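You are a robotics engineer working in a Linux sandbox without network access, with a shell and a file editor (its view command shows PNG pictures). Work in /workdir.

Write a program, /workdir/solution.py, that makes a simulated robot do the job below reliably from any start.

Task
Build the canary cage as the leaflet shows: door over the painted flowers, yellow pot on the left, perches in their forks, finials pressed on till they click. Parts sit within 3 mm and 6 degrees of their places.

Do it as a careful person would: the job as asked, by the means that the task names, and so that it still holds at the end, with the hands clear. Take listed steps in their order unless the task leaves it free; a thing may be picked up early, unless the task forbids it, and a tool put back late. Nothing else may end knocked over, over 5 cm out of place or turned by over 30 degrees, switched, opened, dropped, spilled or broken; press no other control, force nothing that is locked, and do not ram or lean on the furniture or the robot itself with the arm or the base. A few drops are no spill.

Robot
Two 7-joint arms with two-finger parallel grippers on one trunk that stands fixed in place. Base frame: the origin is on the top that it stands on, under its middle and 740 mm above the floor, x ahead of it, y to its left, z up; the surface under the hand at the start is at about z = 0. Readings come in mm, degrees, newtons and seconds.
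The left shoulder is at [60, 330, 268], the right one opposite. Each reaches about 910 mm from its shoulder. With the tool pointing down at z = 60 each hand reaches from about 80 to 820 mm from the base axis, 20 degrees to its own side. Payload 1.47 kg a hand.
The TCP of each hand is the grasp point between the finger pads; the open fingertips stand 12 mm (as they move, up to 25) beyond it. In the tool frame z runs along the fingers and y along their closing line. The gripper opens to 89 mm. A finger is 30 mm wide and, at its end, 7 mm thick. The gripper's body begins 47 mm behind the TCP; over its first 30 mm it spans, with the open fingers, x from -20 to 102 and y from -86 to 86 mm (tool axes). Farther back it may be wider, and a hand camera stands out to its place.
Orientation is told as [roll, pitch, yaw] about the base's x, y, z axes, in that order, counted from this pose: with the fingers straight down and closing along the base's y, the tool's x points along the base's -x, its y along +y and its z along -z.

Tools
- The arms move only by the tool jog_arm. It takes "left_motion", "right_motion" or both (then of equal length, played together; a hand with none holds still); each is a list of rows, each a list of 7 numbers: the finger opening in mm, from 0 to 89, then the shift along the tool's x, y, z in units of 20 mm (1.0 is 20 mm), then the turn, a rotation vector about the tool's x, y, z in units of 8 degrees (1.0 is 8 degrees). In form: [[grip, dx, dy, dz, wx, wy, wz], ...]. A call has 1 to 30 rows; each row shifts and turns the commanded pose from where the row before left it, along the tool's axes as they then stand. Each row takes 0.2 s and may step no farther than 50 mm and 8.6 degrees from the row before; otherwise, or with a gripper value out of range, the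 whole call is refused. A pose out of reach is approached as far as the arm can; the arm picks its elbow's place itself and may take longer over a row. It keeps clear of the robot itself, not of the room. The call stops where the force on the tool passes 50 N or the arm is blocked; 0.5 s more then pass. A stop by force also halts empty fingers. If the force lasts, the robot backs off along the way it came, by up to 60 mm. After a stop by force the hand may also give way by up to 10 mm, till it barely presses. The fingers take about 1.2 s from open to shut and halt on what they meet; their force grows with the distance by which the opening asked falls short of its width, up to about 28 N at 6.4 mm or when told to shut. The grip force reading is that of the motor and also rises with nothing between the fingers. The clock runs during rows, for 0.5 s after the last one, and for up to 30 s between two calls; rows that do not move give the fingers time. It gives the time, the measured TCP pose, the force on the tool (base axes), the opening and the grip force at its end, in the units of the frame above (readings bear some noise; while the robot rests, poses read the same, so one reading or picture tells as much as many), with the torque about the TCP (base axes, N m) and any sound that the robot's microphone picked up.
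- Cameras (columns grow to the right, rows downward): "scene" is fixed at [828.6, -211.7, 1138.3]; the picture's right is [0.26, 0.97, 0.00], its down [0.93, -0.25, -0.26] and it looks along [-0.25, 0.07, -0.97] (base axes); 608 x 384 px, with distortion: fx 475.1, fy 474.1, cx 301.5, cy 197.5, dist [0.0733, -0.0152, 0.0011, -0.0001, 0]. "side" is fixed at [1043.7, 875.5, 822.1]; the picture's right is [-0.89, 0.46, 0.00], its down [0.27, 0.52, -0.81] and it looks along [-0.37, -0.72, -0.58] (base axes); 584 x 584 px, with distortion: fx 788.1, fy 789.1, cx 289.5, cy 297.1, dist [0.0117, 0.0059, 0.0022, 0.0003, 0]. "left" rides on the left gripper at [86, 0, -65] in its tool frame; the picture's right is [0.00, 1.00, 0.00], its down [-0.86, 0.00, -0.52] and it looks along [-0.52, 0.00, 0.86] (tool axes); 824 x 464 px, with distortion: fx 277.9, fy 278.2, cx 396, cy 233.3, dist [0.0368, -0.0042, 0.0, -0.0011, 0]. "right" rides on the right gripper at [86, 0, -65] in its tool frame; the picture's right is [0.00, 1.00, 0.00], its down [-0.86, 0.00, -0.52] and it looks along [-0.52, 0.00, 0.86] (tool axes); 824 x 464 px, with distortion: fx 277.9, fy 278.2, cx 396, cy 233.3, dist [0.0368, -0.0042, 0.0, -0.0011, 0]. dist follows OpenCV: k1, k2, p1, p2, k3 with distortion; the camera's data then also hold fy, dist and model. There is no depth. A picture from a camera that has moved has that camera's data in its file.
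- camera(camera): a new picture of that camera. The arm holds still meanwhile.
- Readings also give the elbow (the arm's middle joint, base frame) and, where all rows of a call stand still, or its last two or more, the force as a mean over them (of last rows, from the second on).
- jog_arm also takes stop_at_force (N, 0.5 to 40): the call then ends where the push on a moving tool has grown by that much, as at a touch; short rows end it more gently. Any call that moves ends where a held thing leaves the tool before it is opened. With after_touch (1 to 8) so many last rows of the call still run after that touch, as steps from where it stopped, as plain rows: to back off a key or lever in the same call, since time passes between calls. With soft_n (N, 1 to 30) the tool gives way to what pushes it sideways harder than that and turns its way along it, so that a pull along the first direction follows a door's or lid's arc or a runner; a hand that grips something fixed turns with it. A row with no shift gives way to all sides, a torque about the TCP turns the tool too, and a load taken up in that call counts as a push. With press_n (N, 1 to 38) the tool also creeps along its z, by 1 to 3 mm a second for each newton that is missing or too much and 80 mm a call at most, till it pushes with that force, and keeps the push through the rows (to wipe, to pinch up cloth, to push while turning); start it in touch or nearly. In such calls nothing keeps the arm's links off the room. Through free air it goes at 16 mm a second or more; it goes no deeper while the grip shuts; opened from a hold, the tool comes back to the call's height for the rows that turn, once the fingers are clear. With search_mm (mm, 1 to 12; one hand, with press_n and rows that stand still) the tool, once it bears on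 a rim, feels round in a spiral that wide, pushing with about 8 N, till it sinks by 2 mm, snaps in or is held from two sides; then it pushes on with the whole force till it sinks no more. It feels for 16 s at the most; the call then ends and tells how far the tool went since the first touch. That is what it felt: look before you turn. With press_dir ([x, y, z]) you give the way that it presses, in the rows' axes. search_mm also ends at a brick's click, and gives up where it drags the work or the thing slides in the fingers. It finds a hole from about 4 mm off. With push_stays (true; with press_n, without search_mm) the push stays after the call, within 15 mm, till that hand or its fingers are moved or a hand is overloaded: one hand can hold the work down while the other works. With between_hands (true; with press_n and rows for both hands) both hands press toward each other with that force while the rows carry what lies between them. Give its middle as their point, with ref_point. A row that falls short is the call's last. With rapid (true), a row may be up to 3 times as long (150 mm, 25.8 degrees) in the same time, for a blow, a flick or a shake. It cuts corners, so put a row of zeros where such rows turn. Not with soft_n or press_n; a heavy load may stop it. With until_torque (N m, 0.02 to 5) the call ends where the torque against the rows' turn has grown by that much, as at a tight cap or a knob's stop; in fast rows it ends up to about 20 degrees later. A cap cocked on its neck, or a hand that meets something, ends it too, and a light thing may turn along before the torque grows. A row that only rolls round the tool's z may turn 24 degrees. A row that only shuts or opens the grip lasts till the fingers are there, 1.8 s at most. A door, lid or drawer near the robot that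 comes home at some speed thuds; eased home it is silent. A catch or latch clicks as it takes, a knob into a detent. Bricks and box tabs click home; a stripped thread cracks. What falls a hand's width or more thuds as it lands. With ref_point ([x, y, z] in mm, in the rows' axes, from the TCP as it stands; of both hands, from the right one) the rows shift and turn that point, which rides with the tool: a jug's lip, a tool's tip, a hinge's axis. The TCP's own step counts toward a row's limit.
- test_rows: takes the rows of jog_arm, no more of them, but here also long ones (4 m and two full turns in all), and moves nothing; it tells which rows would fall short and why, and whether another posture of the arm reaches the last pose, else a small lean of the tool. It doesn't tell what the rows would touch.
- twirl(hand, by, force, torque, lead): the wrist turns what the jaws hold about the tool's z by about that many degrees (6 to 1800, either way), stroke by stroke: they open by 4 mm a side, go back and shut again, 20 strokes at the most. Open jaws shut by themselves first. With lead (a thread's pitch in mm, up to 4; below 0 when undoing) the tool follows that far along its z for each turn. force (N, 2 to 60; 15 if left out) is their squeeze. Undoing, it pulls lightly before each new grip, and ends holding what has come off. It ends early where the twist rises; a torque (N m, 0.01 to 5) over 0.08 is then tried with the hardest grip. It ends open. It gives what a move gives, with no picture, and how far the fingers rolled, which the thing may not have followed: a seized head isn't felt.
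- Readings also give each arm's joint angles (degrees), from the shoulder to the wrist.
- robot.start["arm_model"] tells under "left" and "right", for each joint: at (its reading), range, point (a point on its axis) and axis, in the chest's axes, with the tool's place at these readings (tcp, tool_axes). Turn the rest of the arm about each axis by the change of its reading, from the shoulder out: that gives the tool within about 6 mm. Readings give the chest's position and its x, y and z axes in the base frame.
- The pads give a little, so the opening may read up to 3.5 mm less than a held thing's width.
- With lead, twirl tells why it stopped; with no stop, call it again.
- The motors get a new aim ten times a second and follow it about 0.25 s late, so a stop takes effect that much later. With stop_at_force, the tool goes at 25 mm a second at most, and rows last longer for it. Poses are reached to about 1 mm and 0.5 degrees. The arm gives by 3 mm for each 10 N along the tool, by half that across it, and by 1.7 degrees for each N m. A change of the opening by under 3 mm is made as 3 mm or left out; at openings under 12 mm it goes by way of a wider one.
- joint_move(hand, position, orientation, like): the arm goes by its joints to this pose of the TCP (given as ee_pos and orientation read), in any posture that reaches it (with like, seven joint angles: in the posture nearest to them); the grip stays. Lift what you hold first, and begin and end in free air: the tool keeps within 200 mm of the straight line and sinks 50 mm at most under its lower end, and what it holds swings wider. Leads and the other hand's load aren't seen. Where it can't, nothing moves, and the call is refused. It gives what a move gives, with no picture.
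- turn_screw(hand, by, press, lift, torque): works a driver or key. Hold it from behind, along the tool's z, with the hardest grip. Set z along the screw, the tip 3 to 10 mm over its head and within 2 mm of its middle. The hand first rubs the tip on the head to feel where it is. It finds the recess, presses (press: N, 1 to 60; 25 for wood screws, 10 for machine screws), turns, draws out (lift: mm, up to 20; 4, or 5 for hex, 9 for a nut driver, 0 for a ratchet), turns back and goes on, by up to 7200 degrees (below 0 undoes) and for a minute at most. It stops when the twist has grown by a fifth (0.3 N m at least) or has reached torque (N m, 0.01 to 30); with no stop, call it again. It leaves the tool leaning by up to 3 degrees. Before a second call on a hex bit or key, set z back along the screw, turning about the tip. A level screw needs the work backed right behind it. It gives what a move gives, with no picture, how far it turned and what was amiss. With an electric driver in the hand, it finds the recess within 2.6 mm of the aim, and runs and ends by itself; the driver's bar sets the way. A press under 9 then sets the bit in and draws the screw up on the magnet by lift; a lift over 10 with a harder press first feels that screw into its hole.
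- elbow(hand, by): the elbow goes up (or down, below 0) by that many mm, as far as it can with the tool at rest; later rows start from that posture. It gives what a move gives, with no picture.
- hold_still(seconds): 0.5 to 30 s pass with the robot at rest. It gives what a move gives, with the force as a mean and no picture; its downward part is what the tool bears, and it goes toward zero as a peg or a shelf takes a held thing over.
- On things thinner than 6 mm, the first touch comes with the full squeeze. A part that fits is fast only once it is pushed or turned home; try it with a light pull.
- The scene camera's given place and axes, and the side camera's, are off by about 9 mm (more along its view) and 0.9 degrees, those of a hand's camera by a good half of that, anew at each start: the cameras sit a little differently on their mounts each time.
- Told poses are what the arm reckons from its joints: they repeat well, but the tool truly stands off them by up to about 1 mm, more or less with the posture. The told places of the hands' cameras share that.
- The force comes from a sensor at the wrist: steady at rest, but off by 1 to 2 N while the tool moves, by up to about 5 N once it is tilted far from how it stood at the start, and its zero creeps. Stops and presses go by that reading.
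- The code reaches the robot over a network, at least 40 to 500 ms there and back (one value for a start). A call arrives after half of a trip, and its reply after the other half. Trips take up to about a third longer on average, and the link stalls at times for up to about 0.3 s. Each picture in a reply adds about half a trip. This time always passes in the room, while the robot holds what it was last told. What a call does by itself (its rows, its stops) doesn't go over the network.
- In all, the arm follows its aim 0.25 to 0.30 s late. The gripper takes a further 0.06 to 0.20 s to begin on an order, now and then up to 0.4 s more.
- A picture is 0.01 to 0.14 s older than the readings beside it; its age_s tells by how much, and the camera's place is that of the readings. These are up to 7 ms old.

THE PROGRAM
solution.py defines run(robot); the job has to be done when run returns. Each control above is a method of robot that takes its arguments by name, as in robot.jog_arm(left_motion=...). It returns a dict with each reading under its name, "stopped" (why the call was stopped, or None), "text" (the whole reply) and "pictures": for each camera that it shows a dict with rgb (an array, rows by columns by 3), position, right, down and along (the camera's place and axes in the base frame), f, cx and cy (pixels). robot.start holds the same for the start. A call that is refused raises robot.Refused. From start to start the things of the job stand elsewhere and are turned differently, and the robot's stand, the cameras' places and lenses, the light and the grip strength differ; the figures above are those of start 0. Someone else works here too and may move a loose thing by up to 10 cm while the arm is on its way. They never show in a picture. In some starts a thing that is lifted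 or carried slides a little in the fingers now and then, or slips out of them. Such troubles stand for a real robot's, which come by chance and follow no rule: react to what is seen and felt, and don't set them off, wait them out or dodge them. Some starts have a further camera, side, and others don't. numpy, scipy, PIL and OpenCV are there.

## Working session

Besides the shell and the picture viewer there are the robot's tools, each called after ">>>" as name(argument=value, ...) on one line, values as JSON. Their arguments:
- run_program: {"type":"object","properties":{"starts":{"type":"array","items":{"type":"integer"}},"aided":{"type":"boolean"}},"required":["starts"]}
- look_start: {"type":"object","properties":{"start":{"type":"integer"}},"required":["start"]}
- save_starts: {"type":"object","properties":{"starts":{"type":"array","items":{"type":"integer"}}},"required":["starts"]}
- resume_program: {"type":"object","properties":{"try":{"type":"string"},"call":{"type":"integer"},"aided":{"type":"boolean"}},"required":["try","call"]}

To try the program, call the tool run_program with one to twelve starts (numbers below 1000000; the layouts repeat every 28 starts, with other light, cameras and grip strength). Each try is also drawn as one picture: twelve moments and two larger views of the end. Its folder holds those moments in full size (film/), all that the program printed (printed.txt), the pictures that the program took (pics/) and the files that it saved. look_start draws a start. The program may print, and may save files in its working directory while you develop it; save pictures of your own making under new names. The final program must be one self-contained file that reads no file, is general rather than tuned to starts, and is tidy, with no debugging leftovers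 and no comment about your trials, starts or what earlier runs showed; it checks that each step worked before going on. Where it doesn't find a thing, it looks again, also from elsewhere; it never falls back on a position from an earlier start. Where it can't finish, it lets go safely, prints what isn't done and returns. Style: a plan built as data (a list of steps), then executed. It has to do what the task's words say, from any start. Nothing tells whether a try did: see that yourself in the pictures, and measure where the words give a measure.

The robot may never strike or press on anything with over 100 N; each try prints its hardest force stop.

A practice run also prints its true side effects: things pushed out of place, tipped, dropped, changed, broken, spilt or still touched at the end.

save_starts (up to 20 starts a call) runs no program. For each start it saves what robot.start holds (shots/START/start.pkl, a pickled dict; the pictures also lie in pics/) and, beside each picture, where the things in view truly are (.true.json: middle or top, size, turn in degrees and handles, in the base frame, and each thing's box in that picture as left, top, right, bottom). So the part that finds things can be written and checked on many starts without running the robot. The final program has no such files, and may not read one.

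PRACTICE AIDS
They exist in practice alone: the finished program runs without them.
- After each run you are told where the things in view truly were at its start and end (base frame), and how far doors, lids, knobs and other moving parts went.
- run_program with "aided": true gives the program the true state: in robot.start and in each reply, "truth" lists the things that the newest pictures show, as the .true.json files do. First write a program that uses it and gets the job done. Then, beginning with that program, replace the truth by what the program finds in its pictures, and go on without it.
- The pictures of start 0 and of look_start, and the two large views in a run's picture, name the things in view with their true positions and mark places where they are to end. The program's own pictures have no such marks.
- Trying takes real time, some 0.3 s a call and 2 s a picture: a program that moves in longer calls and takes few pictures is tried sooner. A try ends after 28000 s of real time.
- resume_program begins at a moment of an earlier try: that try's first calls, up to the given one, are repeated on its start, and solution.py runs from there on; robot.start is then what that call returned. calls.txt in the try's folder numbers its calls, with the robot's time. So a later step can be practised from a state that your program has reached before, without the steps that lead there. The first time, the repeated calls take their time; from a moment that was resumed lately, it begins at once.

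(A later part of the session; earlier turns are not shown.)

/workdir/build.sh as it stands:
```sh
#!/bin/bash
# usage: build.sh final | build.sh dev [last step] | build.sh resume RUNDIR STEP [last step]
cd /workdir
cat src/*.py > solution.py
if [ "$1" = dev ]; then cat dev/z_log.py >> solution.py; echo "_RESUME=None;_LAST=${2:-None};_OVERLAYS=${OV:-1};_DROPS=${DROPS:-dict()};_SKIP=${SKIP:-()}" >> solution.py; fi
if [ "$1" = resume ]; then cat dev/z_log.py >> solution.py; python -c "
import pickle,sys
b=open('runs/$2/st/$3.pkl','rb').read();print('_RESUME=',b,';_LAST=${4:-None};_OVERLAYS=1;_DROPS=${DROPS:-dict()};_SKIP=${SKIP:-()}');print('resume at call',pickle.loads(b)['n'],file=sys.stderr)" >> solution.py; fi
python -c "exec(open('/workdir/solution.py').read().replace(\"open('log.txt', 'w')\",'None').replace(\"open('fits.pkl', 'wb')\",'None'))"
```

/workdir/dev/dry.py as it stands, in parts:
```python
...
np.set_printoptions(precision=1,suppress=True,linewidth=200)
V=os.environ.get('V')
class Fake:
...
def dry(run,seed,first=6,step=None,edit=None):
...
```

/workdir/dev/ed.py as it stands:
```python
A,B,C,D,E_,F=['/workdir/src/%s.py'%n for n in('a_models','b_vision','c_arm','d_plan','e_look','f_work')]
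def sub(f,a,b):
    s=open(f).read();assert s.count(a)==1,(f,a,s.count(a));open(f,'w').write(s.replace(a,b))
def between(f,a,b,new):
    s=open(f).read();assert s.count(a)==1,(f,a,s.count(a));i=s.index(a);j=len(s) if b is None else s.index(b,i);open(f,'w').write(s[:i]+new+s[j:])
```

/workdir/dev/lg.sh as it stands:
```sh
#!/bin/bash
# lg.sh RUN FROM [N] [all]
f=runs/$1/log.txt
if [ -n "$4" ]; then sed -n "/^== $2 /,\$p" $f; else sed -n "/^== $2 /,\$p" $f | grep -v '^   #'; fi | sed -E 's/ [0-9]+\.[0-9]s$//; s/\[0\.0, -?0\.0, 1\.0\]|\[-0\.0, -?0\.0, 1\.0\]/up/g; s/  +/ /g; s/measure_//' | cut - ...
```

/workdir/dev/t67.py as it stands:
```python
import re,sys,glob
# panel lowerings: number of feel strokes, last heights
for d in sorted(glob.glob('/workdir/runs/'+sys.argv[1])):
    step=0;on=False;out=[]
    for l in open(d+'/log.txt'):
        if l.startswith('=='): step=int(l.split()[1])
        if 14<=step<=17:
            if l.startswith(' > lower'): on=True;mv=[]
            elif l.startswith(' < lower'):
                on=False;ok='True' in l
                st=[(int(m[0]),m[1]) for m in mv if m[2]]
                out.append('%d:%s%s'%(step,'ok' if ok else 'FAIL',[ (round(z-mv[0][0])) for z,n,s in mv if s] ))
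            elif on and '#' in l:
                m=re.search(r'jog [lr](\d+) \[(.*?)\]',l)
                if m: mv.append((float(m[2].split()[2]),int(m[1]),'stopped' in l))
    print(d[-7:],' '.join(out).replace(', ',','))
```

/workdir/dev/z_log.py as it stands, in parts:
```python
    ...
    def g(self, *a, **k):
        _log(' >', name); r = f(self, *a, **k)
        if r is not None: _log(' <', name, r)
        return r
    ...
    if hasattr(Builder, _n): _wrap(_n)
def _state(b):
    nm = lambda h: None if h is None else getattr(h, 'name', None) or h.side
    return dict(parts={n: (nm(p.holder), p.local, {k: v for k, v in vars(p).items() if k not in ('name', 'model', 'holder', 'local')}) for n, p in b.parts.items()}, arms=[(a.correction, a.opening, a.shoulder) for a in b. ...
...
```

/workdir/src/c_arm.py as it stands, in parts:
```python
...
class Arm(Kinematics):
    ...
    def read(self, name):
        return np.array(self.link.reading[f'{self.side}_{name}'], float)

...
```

```bash
cd /workdir; python /tmp/e1.py; cat > dev/merge.py <<'E'
_mp = make_plan
def make_plan(b):
    p = _mp(b); (_, f, a), (t, g, c) = p[6:8]
    def both(*c): f(*a); g(*c)
    return p[:6] + [(t, both, c)] + p[8:]
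E
python - <<'E'
s=open('/workdir/dev/z_log.py').read()
s=s.replace("def _state(b):",open('/workdir/dev/merge.py').read()+"def _state(b):")
open('/workdir/dev/z_log.py','w').write(s)
s=open('/workdir/dev/dry.py').read()
s=s.replace("V=os.environ.get('V')","exec(open('/workdir/dev/merge.py').read())")
open('/workdir/dev/dry.py','w').write(s)
E
./build.sh dev; head -30 dev/rp.py; export OMP_NUM_THREADS=1; python dev/dry.py 0 034_start73 034_start56 & python dev/dry.py 0 026_start23 024_start26; wait; ls runs | grep -E "start(23|24|51|52)$"
```

```text
import glob,os,json,pickle,re,sys
os.chdir('/workdir')
exec(''.join(open(f).read() for f in sorted(glob.glob('/workdir/src/*.py'))))
np.set_printoptions(precision=2,suppress=True,linewidth=200)
pad=lambda c:np.r_[c,0,0][:11]
def MODELS():
    return {'leaflet': leaflet_model(), 'base': base_model(), 'board': board_model(),'mat': mat_model(), 'roof': roof_model(), 'tray': tray_model(),'yellow pot': pot_model('yellow'), 'blue pot': pot_model('blue'),'post':POST,'back panel':LONG_PANEL,'end':END_PANEL,'perch':PERCH,'finial':FINIAL}
M=MODELS()
def picture(run,k):
    f=[f for f in sorted(glob.glob(f'runs/{run}/pics/*.png'),key=lambda f:int(os.path.basename(f).split('_')[0])) if '/000_' not in f][k-1];p=json.load(open(f[:-3]+'json'));p['rgb']=cv2.imread(f)[...,::-1].copy();return p
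def centre(model,pose):
    P = np.vstack([apply(s.pose, grid(*[(-h, h) for h in s.half])) for s in model.solids]); return apply(pose, ((P.min(0) + P.max(0)) / 2)[None])[0]
def recs(pat):
    for d in sorted(glob.glob(f'runs/{pat}')):
        run=d[5:];L=[l for l in open(d+'/log.txt') if l.startswith('  fit ')];f=open(d+'/fits.pkl','rb')
        for l in L:
            r=pickle.load(f);r['run']=run;r['line']=l;m=re.search(r'T\[(.*?)\]',l)
            r['true']=centre(M[r['name']],r['out'])+np.array(m[1].split(),float) if m and r['name'] in M else None
            r['n']=r['views'][-1][0] if r['views'] else 0
            yield r
def rviews(r): return [View(picture(r['run'],k),pad(c),t,o) for n,k,c,t,o in r['views']]
def rsolids(r): return [Solid(*s) for s in r['solids']]
def refit(r,model=None,views=None,**k):
    a=dict(pose=r['pose'],solids=rsolids(r),spread=r['spread'],frame=r['frame'],riders=[(M[n],l) for n,l in r['riders']]);a.update(k)
    return fit(views or rviews(r),model or M[r['name']],**a)
def draw(v,items,solids=(),z=2,crop=True):
    im=cv2.resize(v.picture['rgb'][...,::-1],None,fx=z,fy=z,interpolation=cv2.INTER_CUBIC);us=[]
    for m,p in items:
        E=Edges(v,m,p,list(solids)).scan(4);o,w=E.match(.6);us+=list(E.pixels)
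        for u,ww in zip(E.pixels,w): cv2.circle(im,tuple(int(round(((a+.5)*z-.5)*8)) for a in u),8,(255,0,255) if ww>.4 else (0,255,255),-1,cv2.LINE_AA,3)
034_start73 L17 0  26:r14,r7 28:r17,l7 581calls 99s
034_start56 L0 0  9:l18,l12,l 495calls 43s
012_start24
014_start24
015_start24
016_start24
017_start24
018_start24
019_start24
023_start24
024_start24
026_start23Traceback (most recent call last):
  File "/workdir/dev/dry.py", line 109, in <module>
    for run in runs: dry(run,int(sys.argv[1]))
                     ~~~^^^^^^^^^^^^^^^^^^^^^^
  File "/workdir/dev/dry.py", line 68, in dry
    B=b=Dry(Fake(pickle.load(open(f'/workdir/shots/{s}/start.pkl','rb'))));st=pickle.load(open(f'/workdir/runs/{run}/st/{first}.pkl','rb'))
                                                                                          ~~~~^^^^^^^^^^^^^^^^^^^^^^^^^^^^^^^^^^^^^^^^^^^^
FileNotFoundError: [Errno 2] No such file or directory: '/workdir/runs/026_start23/st/6.pkl'
```

```bash
cd /workdir; ./build.sh resume 034_start73 14 16
```

```text
resume at call 414
```

>>> resume_program(try="034_start73", call=414)

```text
start 73: the program ran to its end; ended at 790 s after 86 calls; force stops 0; side effects: cage finial0 on the floor; picture: runs/037_start73/film.png
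truly, at the start (base frame, mm): cage base middle [518.0, -170.0, 17.0], turned -85.0 degrees; floor tray middle [667.0, -425.0, 23.0], turned 94.0 degrees; cage roof middle [491.0, -486.0, 65.0], turned 94.0 degrees; corner post middle [444.0, 255.0, 106.0], turned 91.0 degrees; corner post middle [499.0, 255.0, 106.0], turned 91.0 degrees; corner post middle [554.0, 256.0, 106.0], turned 91.0 degrees; corner post middle [609.0, 256.0, 106.0], turned 91.0 degrees; door panel middle [585.0, 98.0, 84.0], turned 91.0 degrees; back panel middle [542.0, 98.0, 84.0], turned -89.0 degrees; end panel middle [485.0, 132.0, 84.0], turned 91.0 degrees; end panel middle [437.0, 132.0, 84.0], turned 91.0 degrees; perch middle [640.0, 69.0, 28.0], turned 91.0 degrees; perch middle [683.0, 69.0, 28.0], turned 91.0 degrees; seed pot middle [644.0, 184.0, 29.0], turned 91.0 degrees; water pot middle [698.0, 287.0, 29.0], turned -156.0 degrees; finial middle [735.0, -539.0, 23.0], turned 107.0 degrees
truly, at the end (base frame, mm): cage base middle [520.0, -170.0, 17.0], turned -85.0 degrees; floor tray middle [520.0, -170.0, 33.0], turned -85.0 degrees; cage roof middle [491.0, -486.0, 65.0], turned 94.0 degrees; corner post middle [460.0, -282.0, 102.0], turned 5.0 degrees; corner post middle [599.0, -268.0, 102.0], turned 94.0 degrees; corner post middle [580.0, -59.0, 102.0], turned -175.0 degrees; corner post middle [440.0, -72.0, 102.0], turned -85.0 degrees; door panel middle [585.0, 98.0, 84.0], turned 91.0 degrees; back panel middle [583.0, -165.0, 104.0], turned 95.0 degrees; end panel middle [485.0, 132.0, 84.0], turned 91.0 degrees; end panel middle [509.0, -66.0, 104.0], turned 5.0 degrees; perch middle [640.0, 69.0, 28.0], turned 91.0 degrees; perch middle [683.0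, 69.0, 28.0], turned 91.0 degrees; seed pot middle [514.0, -115.0, 43.0], turned -42.0 degrees; water pot middle [525.0, -225.0, 43.0], turned -141.0 degrees; finial middle [771.0, -571.0, 8.0], turned -29.0 degrees
built 500 calls 178 s
```

```bash
cd /workdir; python dev/t67.py '037*'; ./build.sh dev; rm -rf src_038; cp -r src src_038
```

```text
start73 14:ok[-4] 15:ok[]
```

>>> run_program(starts=[84,91,92,95,97,98,101,104,107,108,109,110])

```text
start 84: the program ran to its end; ended at 1707 s after 932 calls; force stops 0; side effects: none; picture: runs/038_start84/film.png
truly, at the start (base frame, mm): cage base middle [564.0, -171.0, 17.0], turned 5.0 degrees; floor tray middle [664.0, -442.0, 23.0], turned 96.0 degrees; cage roof middle [507.0, -560.0, 65.0], turned -91.0 degrees; corner post middle [428.0, 261.0, 106.0], turned 92.0 degrees; corner post middle [483.0, 263.0, 106.0], turned 92.0 degrees; corner post middle [538.0, 265.0, 106.0], turned 92.0 degrees; corner post middle [593.0, 268.0, 106.0], turned 92.0 degrees; door panel middle [575.0, 109.0, 84.0], turned 92.0 degrees; back panel middle [532.0, 107.0, 84.0], turned -88.0 degrees; end panel middle [473.0, 139.0, 84.0], turned 92.0 degrees; end panel middle [425.0, 137.0, 84.0], turned 92.0 degrees; perch middle [631.0, 81.0, 28.0], turned 92.0 degrees; perch middle [674.0, 83.0, 28.0], turned 92.0 degrees; seed pot middle [723.0, 108.0, 29.0], turned -99.0 degrees; water pot middle [773.0, 227.0, 18.0], turned -89.0 degrees; finial middle [732.0, -565.0, 23.0], turned -138.0 degrees
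truly, at the end (base frame, mm): cage base middle [564.0, -171.0, 17.0], turned 5.0 degrees; floor tray middle [564.0, -171.0, 33.0], turned -175.0 degrees; cage roof middle [565.0, -172.0, 226.0], turned 4.0 degrees; corner post middle [674.0, -233.0, 102.0], turned 94.0 degrees; corner post middle [664.0, -93.0, 102.0], turned -175.0 degrees; corner post middle [454.0, -110.0, 102.0], turned -85.0 degrees; corner post middle [465.0, -249.0, 102.0], turned 5.0 degrees; door panel middle [570.0, -236.0, 104.0], turned 4.0 degrees; back panel middle [559.0, -108.0, 104.0], turned -175.0 degrees; end panel middle [669.0, -162.0, 104.0], turned 94.0 degrees; end panel middle [459.0, -179.0, 104.0], turned 94.0 degrees; perch middle [520.0, -173.0, 109.0], turned 95.0 degrees; perch middle [609.0, -167.0, 109.0], turned 95.0 degrees; seed pot middle [509.0, -176.0, 43.0], turned -90.0 degrees; water pot middle [619.0, -166.0, 43.0], turned -50.0 degrees; finial middle [454.0, -110.0, 197.0], turned 113.0 degrees
built 932 calls 2450 s

start 91: the program ran to its end; ended at 1252 s after 789 calls; force stops 0; side effects: none; picture: runs/038_start91/film.png
truly, at the start (base frame, mm): cage base middle [607.0, -160.0, 17.0], turned -15.0 degrees; floor tray middle [690.0, -422.0, 23.0], turned 53.0 degrees; cage roof middle [481.0, -533.0, 65.0], turned -97.0 degrees; corner post middle [433.0, 264.0, 106.0], turned 90.0 degrees; corner post middle [488.0, 263.0, 106.0], turned 90.0 degrees; corner post middle [543.0, 263.0, 106.0], turned 90.0 degrees; corner post middle [598.0, 263.0, 106.0], turned 90.0 degrees; door panel middle [572.0, 105.0, 84.0], turned 90.0 degrees; back panel middle [529.0, 105.0, 84.0], turned -90.0 degrees; end panel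 middle [472.0, 140.0, 84.0], turned 90.0 degrees; end panel middle [424.0, 141.0, 84.0], turned 90.0 degrees; perch middle [627.0, 75.0, 28.0], turned 90.0 degrees; perch middle [670.0, 75.0, 28.0], turned 90.0 degrees; seed pot middle [659.0, 181.0, 29.0], turned -77.0 degrees; water pot middle [735.0, 272.0, 29.0], turned 13.0 degrees; finial middle [707.0, -560.0, 29.0], turned 86.0 degrees
truly, at the end (base frame, mm): cage base middle [607.0, -160.0, 17.0], turned -15.0 degrees; floor tray middle [606.0, -159.0, 33.0], turned -15.0 degrees; cage roof middle [607.0, -160.0, 226.0], turned -14.0 degrees; corner post middle [691.0, -254.0, 102.0], turned 75.0 degrees; corner post middle [726.0, -119.0, 102.0], turned 165.0 degrees; corner post middle [523.0, -65.0, 102.0], turned -105.0 degrees; corner post middle [487.0, -201.0, 102.0], turned -15.0 degrees; door panel middle [591.0, -223.0, 104.0], turned -15.0 degrees; back panel middle [622.0, -99.0, 104.0], turned 165.0 degrees; end panel middle [708.0, -186.0, 104.0], turned 75.0 degrees; end panel middle [506.0, -133.0, 104.0], turned 75.0 degrees; perch middle [564.0, -148.0, 109.0], turned 75.0 degrees; perch middle [650.0, -171.0, 109.0], turned 76.0 degrees; seed pot middle [553.0, -145.0, 43.0], turned -49.0 degrees; water pot middle [660.0, -174.0, 43.0], turned -66.0 degrees; finial middle [726.0, -119.0, 197.0], turned 147.0 degrees
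built 789 calls 1790 s

start 92: the program ran to its end; ended at 523 s after 301 calls; force stops 0; side effects: none; picture: runs/038_start92/film.png
truly, at the start (base frame, mm): cage base middle [491.0, -177.0, 17.0], turned 95.0 degrees; floor tray middle [678.0, -417.0, 23.0], turned 90.0 degrees; cage roof middle [498.0, -465.0, 65.0], turned 90.0 degrees; corner post middle [437.0, 257.0, 106.0], turned 92.0 degrees; corner post middle [492.0, 258.0, 106.0], turned 92.0 degrees; corner post middle [547.0, 260.0, 106.0], turned 92.0 degrees; corner post middle [602.0, 261.0, 106.0], turned 92.0 degrees; door panel middle [582.0, 103.0, 84.0], turned 92.0 degrees; back panel middle [539.0, 102.0, 84.0], turned -88.0 degrees; end panel middle [481.0, 135.0, 84.0], turned 92.0 degrees; end panel middle [433.0, 134.0, 84.0], turned 92.0 degrees; perch middle [637.0, 74.0, 28.0], turned 92.0 degrees; perch middle [680.0, 76.0, 28.0], turned 92.0 degrees; seed pot middle [677.0, 199.0, 29.0], turned 46.0 degrees; water pot middle [744.0, 272.0, 29.0], turned -2.0 degrees; finial middle [705.0, -540.0, 29.0], turned 90.0 degrees
truly, at the end (base frame, mm): cage base middle [491.0, -177.0, 17.0], turned 95.0 degrees; floor tray middle [491.0, -177.0, 33.0], turned -85.0 degrees; cage roof middle [498.0, -465.0, 65.0], turned 90.0 degrees; corner post middle [571.0, -275.0, 102.0], turned 96.0 degrees; corner post middle [492.0, 258.0, 106.0], turned 92.0 degrees; corner post middle [547.0, 260.0, 106.0], turned 92.0 degrees; corner post middle [602.0, 261.0, 106.0], turned 92.0 degrees; door panel middle [582.0, 103.0, 84.0], turned 92.0 degrees; back panel middle [539.0, 102.0, 84.0], turned -88.0 degrees; end panel middle [481.0, 135.0, 84.0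], turned 92.0 degrees; end panel middle [433.0, 134.0, 84.0], turned 92.0 degrees; perch middle [637.0, 74.0, 28.0], turned 92.0 degrees; perch middle [680.0, 76.0, 28.0], turned 92.0 degrees; seed pot middle [496.0, -232.0, 43.0], turned -72.0 degrees; water pot middle [486.0, -123.0, 43.0], turned -86.0 degrees; finial middle [705.0, -540.0, 29.0], turned 90.0 degrees
Stopped at post fitted : the board is not to be found

start 95: the program ran to its end; ended at 1628 s after 1035 calls; force stops 0; side effects: none; picture: runs/038_start95/film.png
truly, at the start (base frame, mm): cage base middle [590.0, -170.0, 17.0], turned 90.0 degrees; floor tray middle [672.0, -411.0, 23.0], turned 93.0 degrees; cage roof middle [479.0, -552.0, 65.0], turned 91.0 degrees; corner post middle [445.0, 247.0, 106.0], turned 89.0 degrees; corner post middle [500.0, 246.0, 106.0], turned 89.0 degrees; corner post middle [555.0, 245.0, 106.0], turned 89.0 degrees; corner post middle [610.0, 245.0, 106.0], turned 89.0 degrees; door panel middle [583.0, 87.0, 84.0], turned 89.0 degrees; back panel middle [540.0, 88.0, 84.0], turned -91.0 degrees; end panel middle [483.0, 123.0, 84.0], turned 89.0 degrees; end panel middle [435.0, 124.0, 84.0], turned 89.0 degrees; perch middle [637.0, 56.0, 28.0], turned 89.0 degrees; perch middle [680.0, 56.0, 28.0], turned 89.0 degrees; seed pot middle [644.0, 171.0, 29.0], turned 89.0 degrees; water pot middle [747.0, 193.0, 29.0], turned -166.0 degrees; finial middle [705.0, -532.0, 29.0], turned 93.0 degrees
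truly, at the end (base frame, mm): cage base middle [590.0, -170.0, 17.0], turned 90.0 degrees; floor tray middle [590.0, -170.0, 33.0], turned -90.0 degrees; cage roof middle [590.0, -169.0, 226.0], turned -90.0 degrees; corner post middle [659.0, -275.0, 102.0], turned 90.0 degrees; corner post middle [519.0, -275.0, 102.0], turned 0.0 degrees; corner post middle [520.0, -65.0, 102.0], turned -90.0 degrees; corner post middle [660.0, -65.0, 102.0], turned 180.0 degrees; door panel middle [654.0, -170.0, 104.0], turned 90.0 degrees; back panel middle [527.0, -169.0, 104.0], turned -90.0 degrees; end panel middle [590.0, -65.0, 104.0], turned 0.0 degrees; end panel middle [589.0, -275.0, 104.0], turned 0.0 degrees; perch middle [590.0, -214.0, 109.0], turned 0.0 degrees; perch middle [591.0, -124.0, 109.0], turned 0.0 degrees; seed pot middle [590.0, -224.0, 43.0], turned 176.0 degrees; water pot middle [590.0, -115.0, 43.0], turned 113.0 degrees; finial middle [659.0, -275.0, 197.0], turned 48.0 degrees
built 1035 calls 2392 s

start 97: the program ran to its end; ended at 1745 s after 963 calls; force stops 0; side effects: none; picture: runs/038_start97/film.png
truly, at the start (base frame, mm): cage base middle [594.0, -159.0, 17.0], turned 8.0 degrees; floor tray middle [706.0, -404.0, 23.0], turned 107.0 degrees; cage roof middle [509.0, -432.0, 65.0], turned 85.0 degrees; corner post middle [437.0, 264.0, 106.0], turned 90.0 degrees; corner post middle [492.0, 264.0, 106.0], turned 90.0 degrees; corner post middle [547.0, 264.0, 106.0], turned 90.0 degrees; corner post middle [602.0, 264.0, 106.0], turned 90.0 degrees; door panel middle [577.0, 106.0, 84.0], turned 90.0 degrees; back panel middle [534.0, 106.0, 84.0], turned -90.0 degrees; end panel middle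 [477.0, 141.0, 84.0], turned 90.0 degrees; end panel middle [429.0, 141.0, 84.0], turned 90.0 degrees; perch middle [632.0, 76.0, 28.0], turned 90.0 degrees; perch middle [675.0, 76.0, 28.0], turned 90.0 degrees; seed pot middle [637.0, 191.0, 29.0], turned 90.0 degrees; water pot middle [732.0, 269.0, 29.0], turned -104.0 degrees; finial middle [709.0, -523.0, 29.0], turned 85.0 degrees
truly, at the end (base frame, mm): cage base middle [570.0, -166.0, 17.0], turned 9.0 degrees; floor tray middle [570.0, -167.0, 33.0], turned -171.0 degrees; cage roof middle [570.0, -167.0, 226.0], turned -171.0 degrees; corner post middle [685.0, -220.0, 102.0], turned 99.0 degrees; corner post middle [456.0, -113.0, 102.0], turned -82.0 degrees; corner post middle [663.0, -82.0, 102.0], turned -171.0 degrees; corner post middle [477.0, -251.0, 102.0], turned 9.0 degrees; door panel middle [581.0, -231.0, 104.0], turned 9.0 degrees; back panel middle [561.0, -104.0, 104.0], turned -171.0 degrees; end panel middle [674.0, -150.0, 104.0], turned 99.0 degrees; end panel middle [466.0, -182.0, 104.0], turned 99.0 degrees; perch middle [527.0, -174.0, 109.0], turned 99.0 degrees; perch middle [615.0, -160.0, 109.0], turned 99.0 degrees; seed pot middle [515.0, -175.0, 43.0], turned -72.0 degrees; water pot middle [625.0, -159.0, 43.0], turned -88.0 degrees; finial middle [477.0, -251.0, 197.0], turned 143.0 degrees
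built 963 calls 2497 s

start 98: the program ran to its end; ended at 1444 s after 923 calls; force stops 0; side effects: none; picture: runs/038_start98/film.png
truly, at the start (base frame, mm): cage base middle [539.0, -168.0, 17.0], turned 16.0 degrees; floor tray middle [690.0, -404.0, 23.0], turned 82.0 degrees; cage roof middle [495.0, -478.0, 65.0], turned 94.0 degrees; corner post middle [430.0, 238.0, 106.0], turned 90.0 degrees; corner post middle [485.0, 238.0, 106.0], turned 90.0 degrees; corner post middle [540.0, 238.0, 106.0], turned 90.0 degrees; corner post middle [595.0, 238.0, 106.0], turned 90.0 degrees; door panel middle [569.0, 80.0, 84.0], turned 90.0 degrees; back panel middle [526.0, 80.0, 84.0], turned -90.0 degrees; end panel middle [469.0, 115.0, 84.0], turned 90.0 degrees; end panel middle [421.0, 115.0, 84.0], turned 90.0 degrees; perch middle [624.0, 50.0, 28.0], turned 90.0 degrees; perch middle [667.0, 50.0, 28.0], turned 90.0 degrees; seed pot middle [630.0, 165.0, 29.0], turned 90.0 degrees; water pot middle [673.0, 261.0, 29.0], turned 56.0 degrees; finial middle [730.0, -551.0, 23.0], turned -3.0 degrees
truly, at the end (base frame, mm): cage base middle [539.0, -168.0, 17.0], turned 16.0 degrees; floor tray middle [539.0, -168.0, 33.0], turned 17.0 degrees; cage roof middle [540.0, -169.0, 226.0], turned -164.0 degrees; corner post middle [660.0, -206.0, 102.0], turned 106.0 degrees; corner post middle [621.0, -72.0, 102.0], turned -164.0 degrees; corner post middle [419.0, -130.0, 102.0], turned -74.0 degrees; corner post middle [458.0, -265.0, 102.0], turned 16.0 degrees; door panel middle [559.0, -231.0, 104.0], turned 16.0 degrees; back panel middle [522.0, -108.0, 104.0], turned -164.0 degrees; end panel middle [641.0,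 -138.0, 104.0], turned 106.0 degrees; end panel middle [439.0, -197.0, 104.0], turned 106.0 degrees; perch middle [498.0, -182.0, 109.0], turned 106.0 degrees; perch middle [583.0, -156.0, 109.0], turned 106.0 degrees; seed pot middle [486.0, -184.0, 43.0], turned -27.0 degrees; water pot middle [592.0, -153.0, 43.0], turned 128.0 degrees; finial middle [419.0, -130.0, 197.0], turned 127.0 degrees
built 923 calls 2071 s

start 101: the program ran to its end; ended at 1750 s after 1059 calls; force stops 0; side effects: none; picture: runs/038_start101/film.png
truly, at the start (base frame, mm): cage base middle [518.0, -170.0, 17.0], turned -85.0 degrees; floor tray middle [667.0, -425.0, 23.0], turned 94.0 degrees; cage roof middle [491.0, -486.0, 65.0], turned 94.0 degrees; corner post middle [444.0, 255.0, 106.0], turned 91.0 degrees; corner post middle [499.0, 255.0, 106.0], turned 91.0 degrees; corner post middle [554.0, 256.0, 106.0], turned 91.0 degrees; corner post middle [609.0, 256.0, 106.0], turned 91.0 degrees; door panel middle [585.0, 98.0, 84.0], turned 91.0 degrees; back panel middle [542.0, 98.0, 84.0], turned -89.0 degrees; end panel middle [485.0, 132.0, 84.0], turned 91.0 degrees; end panel middle [437.0, 132.0, 84.0], turned 91.0 degrees; perch middle [640.0, 69.0, 28.0], turned 91.0 degrees; perch middle [683.0, 69.0, 28.0], turned 91.0 degrees; seed pot middle [644.0, 184.0, 29.0], turned 91.0 degrees; water pot middle [698.0, 287.0, 29.0], turned -156.0 degrees; finial middle [735.0, -539.0, 23.0], turned 107.0 degrees
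truly, at the end (base frame, mm): cage base middle [518.0, -170.0, 17.0], turned -85.0 degrees; floor tray middle [518.0, -170.0, 33.0], turned -85.0 degrees; cage roof middle [517.0, -170.0, 226.0], turned -84.0 degrees; corner post middle [458.0, -281.0, 102.0], turned 5.0 degrees; corner post middle [598.0, -269.0, 102.0], turned 95.0 degrees; corner post middle [578.0, -59.0, 102.0], turned -174.0 degrees; corner post middle [439.0, -72.0, 102.0], turned -85.0 degrees; door panel middle [453.0, -176.0, 104.0], turned -85.0 degrees; back panel middle [581.0, -166.0, 104.0], turned 95.0 degrees; end panel middle [528.0, -275.0, 104.0], turned 5.0 degrees; end panel middle [508.0, -66.0, 104.0], turned 5.0 degrees; perch middle [514.0, -127.0, 109.0], turned 5.0 degrees; perch middle [523.0, -215.0, 109.0], turned -175.0 degrees; seed pot middle [512.0, -115.0, 43.0], turned 14.0 degrees; water pot middle [524.0, -224.0, 43.0], turned -139.0 degrees; finial middle [439.0, -72.0, 197.0], turned 15.0 degrees
built 1059 calls 2563 s

start 104: the program ran to its end; ended at 2149 s after 1317 calls; force stops 0; side effects: none; picture: runs/038_start104/film.png
truly, at the start (base frame, mm): cage base middle [580.0, -165.0, 17.0], turned 91.0 degrees; floor tray middle [695.0, -408.0, 23.0], turned 89.0 degrees; cage roof middle [515.0, -453.0, 65.0], turned 89.0 degrees; corner post middle [439.0, 263.0, 106.0], turned 88.0 degrees; corner post middle [494.0, 261.0, 106.0], turned 88.0 degrees; corner post middle [548.0, 259.0, 106.0], turned 88.0 degrees; corner post middle [603.0, 257.0, 106.0], turned 88.0 degrees; door panel middle [572.0, 100.0, 84.0], turned 88.0 degrees; back panel middle [529.0, 102.0, 84.0], turned -92.0 degrees; end panel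 middle [473.0, 139.0, 84.0], turned 88.0 degrees; end panel middle [426.0, 141.0, 84.0], turned 88.0 degrees; perch middle [626.0, 67.0, 28.0], turned 88.0 degrees; perch middle [669.0, 66.0, 28.0], turned 88.0 degrees; seed pot middle [672.0, 163.0, 29.0], turned 83.0 degrees; water pot middle [691.0, 218.0, 29.0], turned -121.0 degrees; finial middle [685.0, -523.0, 23.0], turned 43.0 degrees
truly, at the end (base frame, mm): cage base middle [581.0, -164.0, 17.0], turned 91.0 degrees; floor tray middle [581.0, -164.0, 33.0], turned -89.0 degrees; cage roof middle [581.0, -164.0, 226.0], turned -88.0 degrees; corner post middle [653.0, -268.0, 102.0], turned 91.0 degrees; corner post middle [513.0, -271.0, 102.0], turned 1.0 degrees; corner post middle [509.0, -61.0, 102.0], turned -89.0 degrees; corner post middle [649.0, -58.0, 102.0], turned -179.0 degrees; door panel middle [646.0, -163.0, 104.0], turned 91.0 degrees; back panel middle [518.0, -166.0, 104.0], turned -89.0 degrees; end panel middle [579.0, -60.0, 104.0], turned 1.0 degrees; end panel middle [584.0, -270.0, 104.0], turned 1.0 degrees; perch middle [584.0, -210.0, 109.0], turned 1.0 degrees; perch middle [582.0, -120.0, 109.0], turned 1.0 degrees; seed pot middle [583.0, -220.0, 43.0], turned -26.0 degrees; water pot middle [580.0, -110.0, 43.0], turned 155.0 degrees; finial middle [513.0, -271.0, 197.0], turned -53.0 degrees
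built 1317 calls 3056 s

start 107: the program ran to its end; ended at 754 s after 333 calls; force stops 0; side effects: none; picture: runs/038_start107/film.png
truly, at the start (base frame, mm): cage base middle [615.0, -170.0, 17.0], turned 88.0 degrees; floor tray middle [679.0, -424.0, 23.0], turned 92.0 degrees; cage roof middle [483.0, -467.0, 65.0], turned 97.0 degrees; corner post middle [430.0, 253.0, 106.0], turned 90.0 degrees; corner post middle [485.0, 253.0, 106.0], turned 90.0 degrees; corner post middle [540.0, 253.0, 106.0], turned 90.0 degrees; corner post middle [595.0, 253.0, 106.0], turned 90.0 degrees; door panel middle [570.0, 95.0, 84.0], turned 90.0 degrees; back panel middle [527.0, 95.0, 84.0], turned -90.0 degrees; end panel middle [470.0, 130.0, 84.0], turned 90.0 degrees; end panel middle [422.0, 130.0, 84.0], turned 90.0 degrees; perch middle [625.0, 65.0, 28.0], turned 90.0 degrees; perch middle [668.0, 65.0, 28.0], turned 90.0 degrees; seed pot middle [630.0, 180.0, 29.0], turned 90.0 degrees; water pot middle [719.0, 233.0, 29.0], turned 24.0 degrees; finial middle [710.0, -546.0, 29.0], turned 92.0 degrees
truly, at the end (base frame, mm): cage base middle [615.0, -170.0, 17.0], turned 88.0 degrees; floor tray middle [679.0, -424.0, 23.0], turned 92.0 degrees; cage roof middle [483.0, -467.0, 65.0], turned 97.0 degrees; corner post middle [430.0, 253.0, 106.0], turned 90.0 degrees; corner post middle [485.0, 253.0, 106.0], turned 90.0 degrees; corner post middle [540.0, 253.0, 106.0], turned 90.0 degrees; corner post middle [595.0, 253.0, 106.0], turned 90.0 degrees; door panel middle [570.0, 95.0, 84.0], turned 90.0 degrees; back panel middle [527.0, 95.0, 84.0], turned -90.0 degrees; end panel middle [470.0, 130.0, 84.0], turned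 90.0 degrees; end panel middle [422.0, 130.0, 84.0], turned 90.0 degrees; perch middle [625.0, 65.0, 28.0], turned 90.0 degrees; perch middle [668.0, 65.0, 28.0], turned 90.0 degrees; seed pot middle [630.0, 180.0, 29.0], turned 90.0 degrees; water pot middle [719.0, 233.0, 29.0], turned 24.0 degrees; finial middle [710.0, -546.0, 29.0], turned 92.0 degrees
Stopped at base within reach : the finial 4 is not to be found

start 108: the program ran to its end; ended at 1522 s after 933 calls; force stops 0; side effects: none; picture: runs/038_start108/film.png
truly, at the start (base frame, mm): cage base middle [569.0, -174.0, 17.0], turned -152.0 degrees; floor tray middle [678.0, -417.0, 23.0], turned 90.0 degrees; cage roof middle [498.0, -465.0, 65.0], turned 90.0 degrees; corner post middle [430.0, 253.0, 106.0], turned 90.0 degrees; corner post middle [485.0, 253.0, 106.0], turned 90.0 degrees; corner post middle [540.0, 253.0, 106.0], turned 90.0 degrees; corner post middle [595.0, 253.0, 106.0], turned 90.0 degrees; door panel middle [570.0, 95.0, 84.0], turned 90.0 degrees; back panel middle [527.0, 95.0, 84.0], turned -90.0 degrees; end panel middle [470.0, 130.0, 84.0], turned 90.0 degrees; end panel middle [422.0, 130.0, 84.0], turned 90.0 degrees; perch middle [625.0, 65.0, 28.0], turned 90.0 degrees; perch middle [668.0, 65.0, 28.0], turned 90.0 degrees; seed pot middle [630.0, 180.0, 29.0], turned 90.0 degrees; water pot middle [696.0, 199.0, 29.0], turned -74.0 degrees; finial middle [705.0, -540.0, 29.0], turned 90.0 degrees
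truly, at the end (base frame, mm): cage base middle [569.0, -174.0, 17.0], turned -152.0 degrees; floor tray middle [569.0, -173.0, 33.0], turned -152.0 degrees; cage roof middle [569.0, -173.0, 226.0], turned -152.0 degrees; corner post middle [629.0, -63.0, 102.0], turned -152.0 degrees; corner post middle [509.0, -285.0, 102.0], turned 28.0 degrees; corner post middle [695.0, -187.0, 102.0], turned 118.0 degrees; corner post middle [443.0, -161.0, 102.0], turned -62.0 degrees; door panel middle [538.0, -116.0, 104.0], turned -152.0 degrees; back panel middle [598.0, -230.0, 104.0], turned 28.0 degrees; end panel middle [477.0, -223.0, 104.0], turned -62.0 degrees; end panel middle [661.0, -125.0, 104.0], turned -62.0 degrees; perch middle [608.0, -154.0, 109.0], turned -62.0 degrees; perch middle [528.0, -193.0, 109.0], turned 118.0 degrees; seed pot middle [617.0, -148.0, 43.0], turned -81.0 degrees; water pot middle [521.0, -199.0, 43.0], turned -64.0 degrees; finial middle [629.0, -63.0, 197.0], turned -168.0 degrees
built 933 calls 2165 s

start 109: the program ran to its end; ended at 1971 s after 983 calls; force stops 0; side effects: none; picture: runs/038_start109/film.png
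truly, at the start (base frame, mm): cage base middle [580.0, -164.0, 17.0], turned -158.0 degrees; floor tray middle [689.0, -419.0, 23.0], turned 93.0 degrees; cage roof middle [512.0, -476.0, 65.0], turned 93.0 degrees; corner post middle [424.0, 257.0, 106.0], turned 94.0 degrees; corner post middle [479.0, 261.0, 106.0], turned 94.0 degrees; corner post middle [534.0, 265.0, 106.0], turned 94.0 degrees; corner post middle [588.0, 269.0, 106.0], turned 94.0 degrees; door panel middle [575.0, 109.0, 84.0], turned 94.0 degrees; back panel middle [532.0, 106.0, 84.0], turned -86.0 degrees; end panel middle [472.0, 137.0, 84.0], turned 94.0 degrees; end panel middle [425.0, 134.0, 84.0], turned 94.0 degrees; perch middle [632.0, 83.0, 28.0], turned 94.0 degrees; perch middle [674.0, 86.0, 28.0], turned 94.0 degrees; seed pot middle [649.0, 193.0, 29.0], turned 173.0 degrees; water pot middle [752.0, 233.0, 22.0], turned -45.0 degrees; finial middle [737.0, -536.0, 23.0], turned -95.0 degrees
truly, at the end (base frame, mm): cage base middle [553.0, -191.0, 17.0], turned -157.0 degrees; floor tray middle [552.0, -191.0, 33.0], turned -157.0 degrees; cage roof middle [512.0, -476.0, 65.0], turned 93.0 degrees; corner post middle [622.0, -85.0, 102.0], turned -157.0 degrees; corner post middle [484.0, -297.0, 102.0], turned 23.0 degrees; corner post middle [677.0, -214.0, 102.0], turned 113.0 degrees; corner post middle [429.0, -168.0, 102.0], turned -68.0 degrees; door panel middle [614.0, 78.0, 41.0], turned 95.0 degrees; back panel middle [578.0, -250.0, 104.0], turned 23.0 degrees; end panel middle [457.0, -234.0, 104.0], turned -67.0 degrees; end panel middle [650.0, -151.0, 104.0], turned -66.0 degrees; perch middle [632.0, 83.0, 28.0], turned 94.0 degrees; perch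 middle [675.0, 86.0, 28.0], turned 94.0 degrees; seed pot middle [602.0, -168.0, 43.0], turned -41.0 degrees; water pot middle [501.0, -213.0, 43.0], turned -42.0 degrees; finial middle [740.0, -536.0, 22.0], turned -5.0 degrees
Stopped at door panel fitted : the door panel is not where it was

start 110: the program ran to its end; ended at 1818 s after 929 calls; force stops 0; side effects: none; picture: runs/038_start110/film.png
truly, at the start (base frame, mm): cage base middle [628.0, -192.0, 17.0], turned 176.0 degrees; floor tray middle [680.0, -415.0, 23.0], turned 92.0 degrees; cage roof middle [486.0, -540.0, 65.0], turned -94.0 degrees; corner post middle [433.0, 197.0, 106.0], turned 93.0 degrees; corner post middle [488.0, 200.0, 106.0], turned 93.0 degrees; corner post middle [543.0, 202.0, 106.0], turned 93.0 degrees; corner post middle [598.0, 205.0, 106.0], turned 93.0 degrees; door panel middle [580.0, 46.0, 84.0], turned 93.0 degrees; back panel middle [537.0, 44.0, 84.0], turned -87.0 degrees; end panel middle [479.0, 76.0, 84.0], turned 93.0 degrees; end panel middle [431.0, 74.0, 84.0], turned 93.0 degrees; perch middle [637.0, 18.0, 28.0], turned 93.0 degrees; perch middle [679.0, 20.0, 28.0], turned 93.0 degrees; seed pot middle [671.0, 135.0, 29.0], turned -66.0 degrees; water pot middle [737.0, 202.0, 29.0], turned 161.0 degrees; finial middle [717.0, -548.0, 23.0], turned -179.0 degrees
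truly, at the end (base frame, mm): cage base middle [588.0, -200.0, 17.0], turned 177.0 degrees; floor tray middle [588.0, -200.0, 33.0], turned 177.0 degrees; cage roof middle [588.0, -201.0, 226.0], turned -3.0 degrees; corner post middle [697.0, -137.0, 102.0], turned 177.0 degrees; corner post middle [479.0, -264.0, 102.0], turned -4.0 degrees; corner post middle [689.0, -276.0, 102.0], turned 87.0 degrees; corner post middle [487.0, -124.0, 102.0], turned -93.0 degrees; door panel middle [592.0, -135.0, 104.0], turned 177.0 degrees; back panel middle [584.0, -263.0, 104.0], turned -3.0 degrees; end panel middle [483.0, -195.0, 104.0], turned 87.0 degrees; end panel middle [693.0, -207.0, 104.0], turned -93.0 degrees; perch middle [634.0, -202.0, 109.0], turned 86.0 degrees; perch middle [544.0, -198.0, 109.0], turned 87.0 degrees; seed pot middle [642.0, -204.0, 43.0], turned 26.0 degrees; water pot middle [532.0, -197.0, 43.0], turned 142.0 degrees; finial middle [487.0, -124.0, 197.0], turned 154.0 degrees
built 929 calls 2553 s
```

```bash
cd /workdir; W=210 dev/lg.sh 038_start92 11 40; for r in runs/038_*; do echo $r $(grep '!!' $r/log.txt | cut -c5-60 | sort | uniq -c | tr -s ' ' | tr '\n' ';'); done
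```

```text
== 11 post fitted call 283 real 760
 LEG post 1 left final c3.1 at[ 0. 0. 167.] z[0.0, 0.0, -1.0] (601.6 273.0 14.6|91.9|up)>(551.2 -65.9 10.4|-174.8|up)
 LEG post 2 left final c3.1 at[ 0. 0. 167.] z[0.0, 0.0, -1.0] (546.6 271.2 14.6|91.9|up)>(551.2 -65.9 10.4|-174.8|up)
 LEG post 3 left final c3.1 at[ 0. 0. 167.] z[0.0, 0.0, -1.0] (491.6 269.4 14.5|91.9|up)>(551.2 -65.9 10.4|-174.8|up)
 LEG post 3 left final c3.1 at[ 0. 0. 167.] z[0.0, 0.0, -1.0] (491.6 269.4 14.5|91.9|up)>(551.2 -65.9 10.4|-174.8|up)
 > take
 fit look_again<seize post pics[289] sup 0.27 n84 d[-1.2 -1.4 -0. 0.1 -0.7 0.5] -> (493.1 268.2 14.4|92.3|[0.0, -0.01, 1.0]) 0.1s 
 !! Trouble the post 3 is not where it was
 > recover
 > find_again
 fit find_again<fit_part board pics[291] sup 0.44 n1188 d[-1. 2.7 1.1 -0. -0.5 0.8] -> (579.6 156.9 1.1|2.7|[-0.01, 0.0, 1.0]) 0.7s 
 fit find_again<fit_part board pics[291] sup 0.44 n1196 d[ 0.3 1. 1.3 -0. -0.5 1.5] -> (579.9 156.6 1.3|2.6|[-0.01, -0.0, 1.0]) 0.7s 
 fit find_again<fit_part board pics[291] sup 0.21 n1197 d[ 4.1 -3. 0. 0.1 0.3 -0.6] -> (478.4 163.4 0.0|-91.5|up) 0.7s 
 fit find_again<fit_part board pics[296, 299] sup 0.39 n2148 d[ 0.6 -1.3 1. -0.1 0.2 -0.7] -> (580.1 155.6 1.0|2.0|up) 1.4s 
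 !! Lost the board is not to be found
== 99 stand down call 0 real 0
runs/038_start101 1 NoWay the left arm has no clear way; 1 Trouble the finial 4 is not where it was;
runs/038_start104 3 Slipped it slipped out of the right hand; 1 Trouble the tray does not go in;
runs/038_start107 1 Lost the finial 4 is not to be found; 1 Trouble the finial 3 is not where it was;
runs/038_start108 1 Trouble the blue pot is not where it was;
runs/038_start109 1 NoWay the right arm does not reach that far; 1 Slipped it slipped out of the right hand; 2 Trouble it is not to be seen how the door panel sits in ; 7 Trouble the door panel is not where it was; 1 Trouble the tray is not where it was;
runs/038_start110 1 Trouble the tray is not where it was;
runs/038_start84
runs/038_start91
runs/038_start92 1 Lost the board is not to be found; 1 Trouble the post 3 is not where it was;
runs/038_start95 1 Trouble the tray does not go in;
runs/038_start97
runs/038_start98 1 NoWay the left arm has no clear way;
```

```bash
cd /workdir; W=230 dev/lg.sh 038_start107 5 22;  W=230 dev/lg.sh 038_start107 6 30 | grep -v "fit inspect"
```

```text
== 5 mat surveyed call 65 real 144
 fit find_mat<run mat pics[71, 74] sup 0.29 n245 d[ 2.1 -13.8 -0. 0. 0. -5.1] -> (550.0 -474.8 -0.0|-178.4|up) 0.1s 
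 fit find_mat<run mat pics[71, 74] sup 0.32 n133 d[ 2.5 -4.9 -0.1 0. 0. 0.4] -> (401.3 -483.4 -0.1|-172.9|up) 0.1s 
 fit find_mat<run mat pics[71, 74] sup 0.44 n251 d[-5.9 -6.3 -0. 0.1 -0. 1.3] -> (572.3 -474.2 -0.0|1.6|up) 0.1s 
 fit find_mat<run mat pics[71, 74] sup 0.44 n251 d[ 3. 2.8 -0. 0. -0. 0.6] -> (572.2 -474.2 -0.0|-178.5|up) 0.1s 
 fit survey<<module> mat pics[71, 74] sup 0.44 n251 d[ 0. 0. -0. 0. -0. 0.] -> (572.2 -474.2 -0.0|-178.4|up) 0.1s 
 recognise roof pics[71, 74] r40 1.33/0.91/328(481.9 -465.7 14.6|97.0|up) 0.93/0.70/98(475.1 -463.3 2.1|95.4|[0.04, -0.03, 1.0]) 0.70/0.43/80(469.9 -458.6 0.2|97.2|up)
 recognise tray pics[71, 74] r260 1.22/0.74/409(678.3 -423.6 14.0|-88.4|[0.01, -0.0, 1.0]) 0.66/0.43/412(675.3 -431.5 26.8|91.3|[-0.0, -0.01, 1.0]) 0.55/0.39/414(673.9 -435.7 34.4|-88.4|[-0.02, -0.01, 1.0])
 recognise finial pics[71, 74] r260 1.11/0.80/70(709.5 -545.9 14.1|-0.1|up) 1.09/0.78/119(674.2 -542.5 23.0|82.2|[-0.13, -0.99, 0.0]) 0.99/0.73/123(738.6 -569.0 23.0|102.4|[0.21, -0.98, 0.0])
 recognise finial pics[71, 74] r260 1.10/0.79/121(674.2 -542.6 23.0|82.3|[-0.13, -0.99, 0.0]) 1.00/0.76/126(625.6 -601.9 23.1|141.4|[0.78, -0.62, 0.0]) 0.99/0.73/126(738.6 -569.1 23.0|-77.7|[0.22, -0.98, -0.0])
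 recognise finial pics[71, 74] r260 1.01/0.76/129(625.6 -601.9 23.1|141.3|[0.78, -0.62, 0.0]) 0.99/0.73/125(738.6 -569.1 23.0|102.3|[0.21, -0.98, 0.0]) 0.66/0.36/116(641.6 -617.8 23.1|-51.8|[-0.62, 0.79, 0.0])
 recognise finial pics[71, 74] r260 0.99/0.73/124(738.6 -569.1 23.0|102.2|[0.21, -0.98, 0.0]) 0.65/0.36/112(746.1 -589.0 23.0|118.7|[-0.48, 0.88, -0.0]) 0.58/0.28/99(739.9 -577.8 40.1|-0.1|[0.0, 0.0, -1.0])
== 6 base within reach call 74 real 284
 > locate
 fit inspect<g mat pics[77, 80] sup 0.82 n94 d[-0.4 0.2 0.1 -0. 0. 0. ] -> (571.8 -474.0 0.1|-178.4|up) 0.1s 
 recognise finial pics[77, 80] r15 0.97/0.72/122(625.8 -601.5 23.1|141.2|[0.78, -0.63, 0.02]) 0.96/0.71/124(625.8 -601.4 23.1|141.2|[0.78, -0.63, 0.0]) 0.57/0.28/146(640.9 -618.1 23.6|122.2|[-0.53, 0.85, -0.02])
 LEG finial 3 right rest c14.9 at[-21. 0. 6.] z[1.0, -0.0, -0.0] (625.8 -601.5 23.1|-38.8|[0.78, -0.63, 0.02])>(438.4 17.4 24.5|90.5|[-1.0, 0.0, 0.0])
 > take
 fit look_again<seize finial pics[84] sup 0.12 n67 d[-1.6 1.8 0.1 0. 0. 0.6] -> (624.1 -599.8 23.2|141.8|[0.78, -0.62, 0.02]) 0.1s 
 !! Trouble the finial 3 is not where it was
 > recover
 > locate
== 6 base within reach call 74 real 284
 > locate
 recognise finial pics[77, 80] r15 0.97/0.72/122(625.8 -601.5 23.1|141.2|[0.78, -0.63, 0.02]) 0.96/0.71/124(625.8 -601.4 23.1|141.2|[0.78, -0.63, 0.0]) 0.57/0.28/146(640.9 -618.1 23.6|122.2|[-0.53, 0.85, -0.02])
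 LEG finial 3 right rest c14.9 at[-21. 0. 6.] z[1.0, -0.0, -0.0] (625.8 -601.5 23.1|-38.8|[0.78, -0.63, 0.02])>(438.4 17.4 24.5|90.5|[-1.0, 0.0, 0.0])
 > take
 fit look_again<seize finial pics[84] sup 0.12 n67 d[-1.6 1.8 0.1 0. 0. 0.6] -> (624.1 -599.8 23.2|141.8|[0.78, -0.62, 0.02]) 0.1s 
 !! Trouble the finial 3 is not where it was
 > recover
 > locate
 recognise finial pics[87, 91] r15 0.11/0.12/130(609.4 -630.1 23.0|42.9|[0.73, 0.68, -0.0]) 0.09/0.10/107(617.2 -610.4 40.0|0.3|[-0.0, 0.0, -1.0]) 0.08/0.14/145(628.0 -615.3 18.1|40.9|[-0.78, -0.62, 0.02])
 recognise finial pics[94, 97, 101] r140 1.05/0.72/153(607.2 -539.0 23.1|59.0|[-0.51, -0.86, 0.0]) 0.84/0.53/100(603.2 -545.8 14.1|0.1|up) 0.76/0.43/153(593.4 -556.7 23.0|44.0|[0.71, 0.71, -0.0])
 recognise finial pics[105, 108] r15 1.04/0.72/137(607.9 -538.9 22.7|59.4|[-0.51, -0.86, 0.01]) 1.03/0.71/138(607.9 -538.8 22.8|-120.6|[-0.51, -0.86, -0.0]) 0.71/0.35/122(594.8 -556.7 22.7|45.9|[0.69, 0.72, -0.0])
 > locate
 recognise finial pics[111, 114] r15 0.16/0.11/78(754.5 -588.9 14.0|0.0|up) 0.16/0.08/95(754.2 -589.5 40.0|-0.2|[0.0, -0.0, -1.0]) 0.14/0.11/91(754.9 -589.1 26.0|-0.3|[-0.0, 0.0, -1.0])
 recognise finial pics[117, 120, 125] r140 0.39/0.22/124(785.2 -737.5 8.8|-82.1|[-0.13, 0.99, 0.0]) 0.38/0.22/147(786.5 -711.8 8.6|80.1|[-0.17, -0.99, 0.0]) 0.34/0.22/97(786.7 -720.1 0.0|0.1|up)
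 recognise finial pics[132, 136] r45 0.16/0.15/142(320.2 628.7 9.1|-87.5|[-0.04, 1.0, 0.0]) 0.15/0.08/103(320.8 664.0 26.1|-0.7|[0.0, 0.0, -1.0]) 0.15/0.14/119(309.0 672.2 9.2|179.3|[1.0, -0.01, 0.0])
 recognise finial pics[143, 146] r45 0.22/0.12/143(804.8 -221.0 8.9|-85.7|[0.07, -1.0, -0.0]) 0.19/0.14/79(808.9 -172.6 -0.1|0.4|up) 0.18/0.09/92(804.6 -185.7 25.9|0.4|[0.0, 0.0, -1.0])
 recognise finial pics[153, 157] r45 0.21/0.31/131(485.2 505.2 6.6|91.0|[0.0, -1.0, 0.07]) 0.21/0.21/79(487.6 491.9 -0.2|0.2|up) 0.20/0.22/138(449.6 505.7 9.0|89.3|[-0.01, -1.0, 0.01])
 recognise finial pics[160, 163, 167] r200 0.38/0.12/104(668.1 322.7 -0.0|0.0|up) 0.37/0.14/91(771.9 105.9 -0.0|0.0|up) 0.37/0.16/137(770.8 89.8 8.7|93.3|[-0.06, 1.0, -0.0])
```

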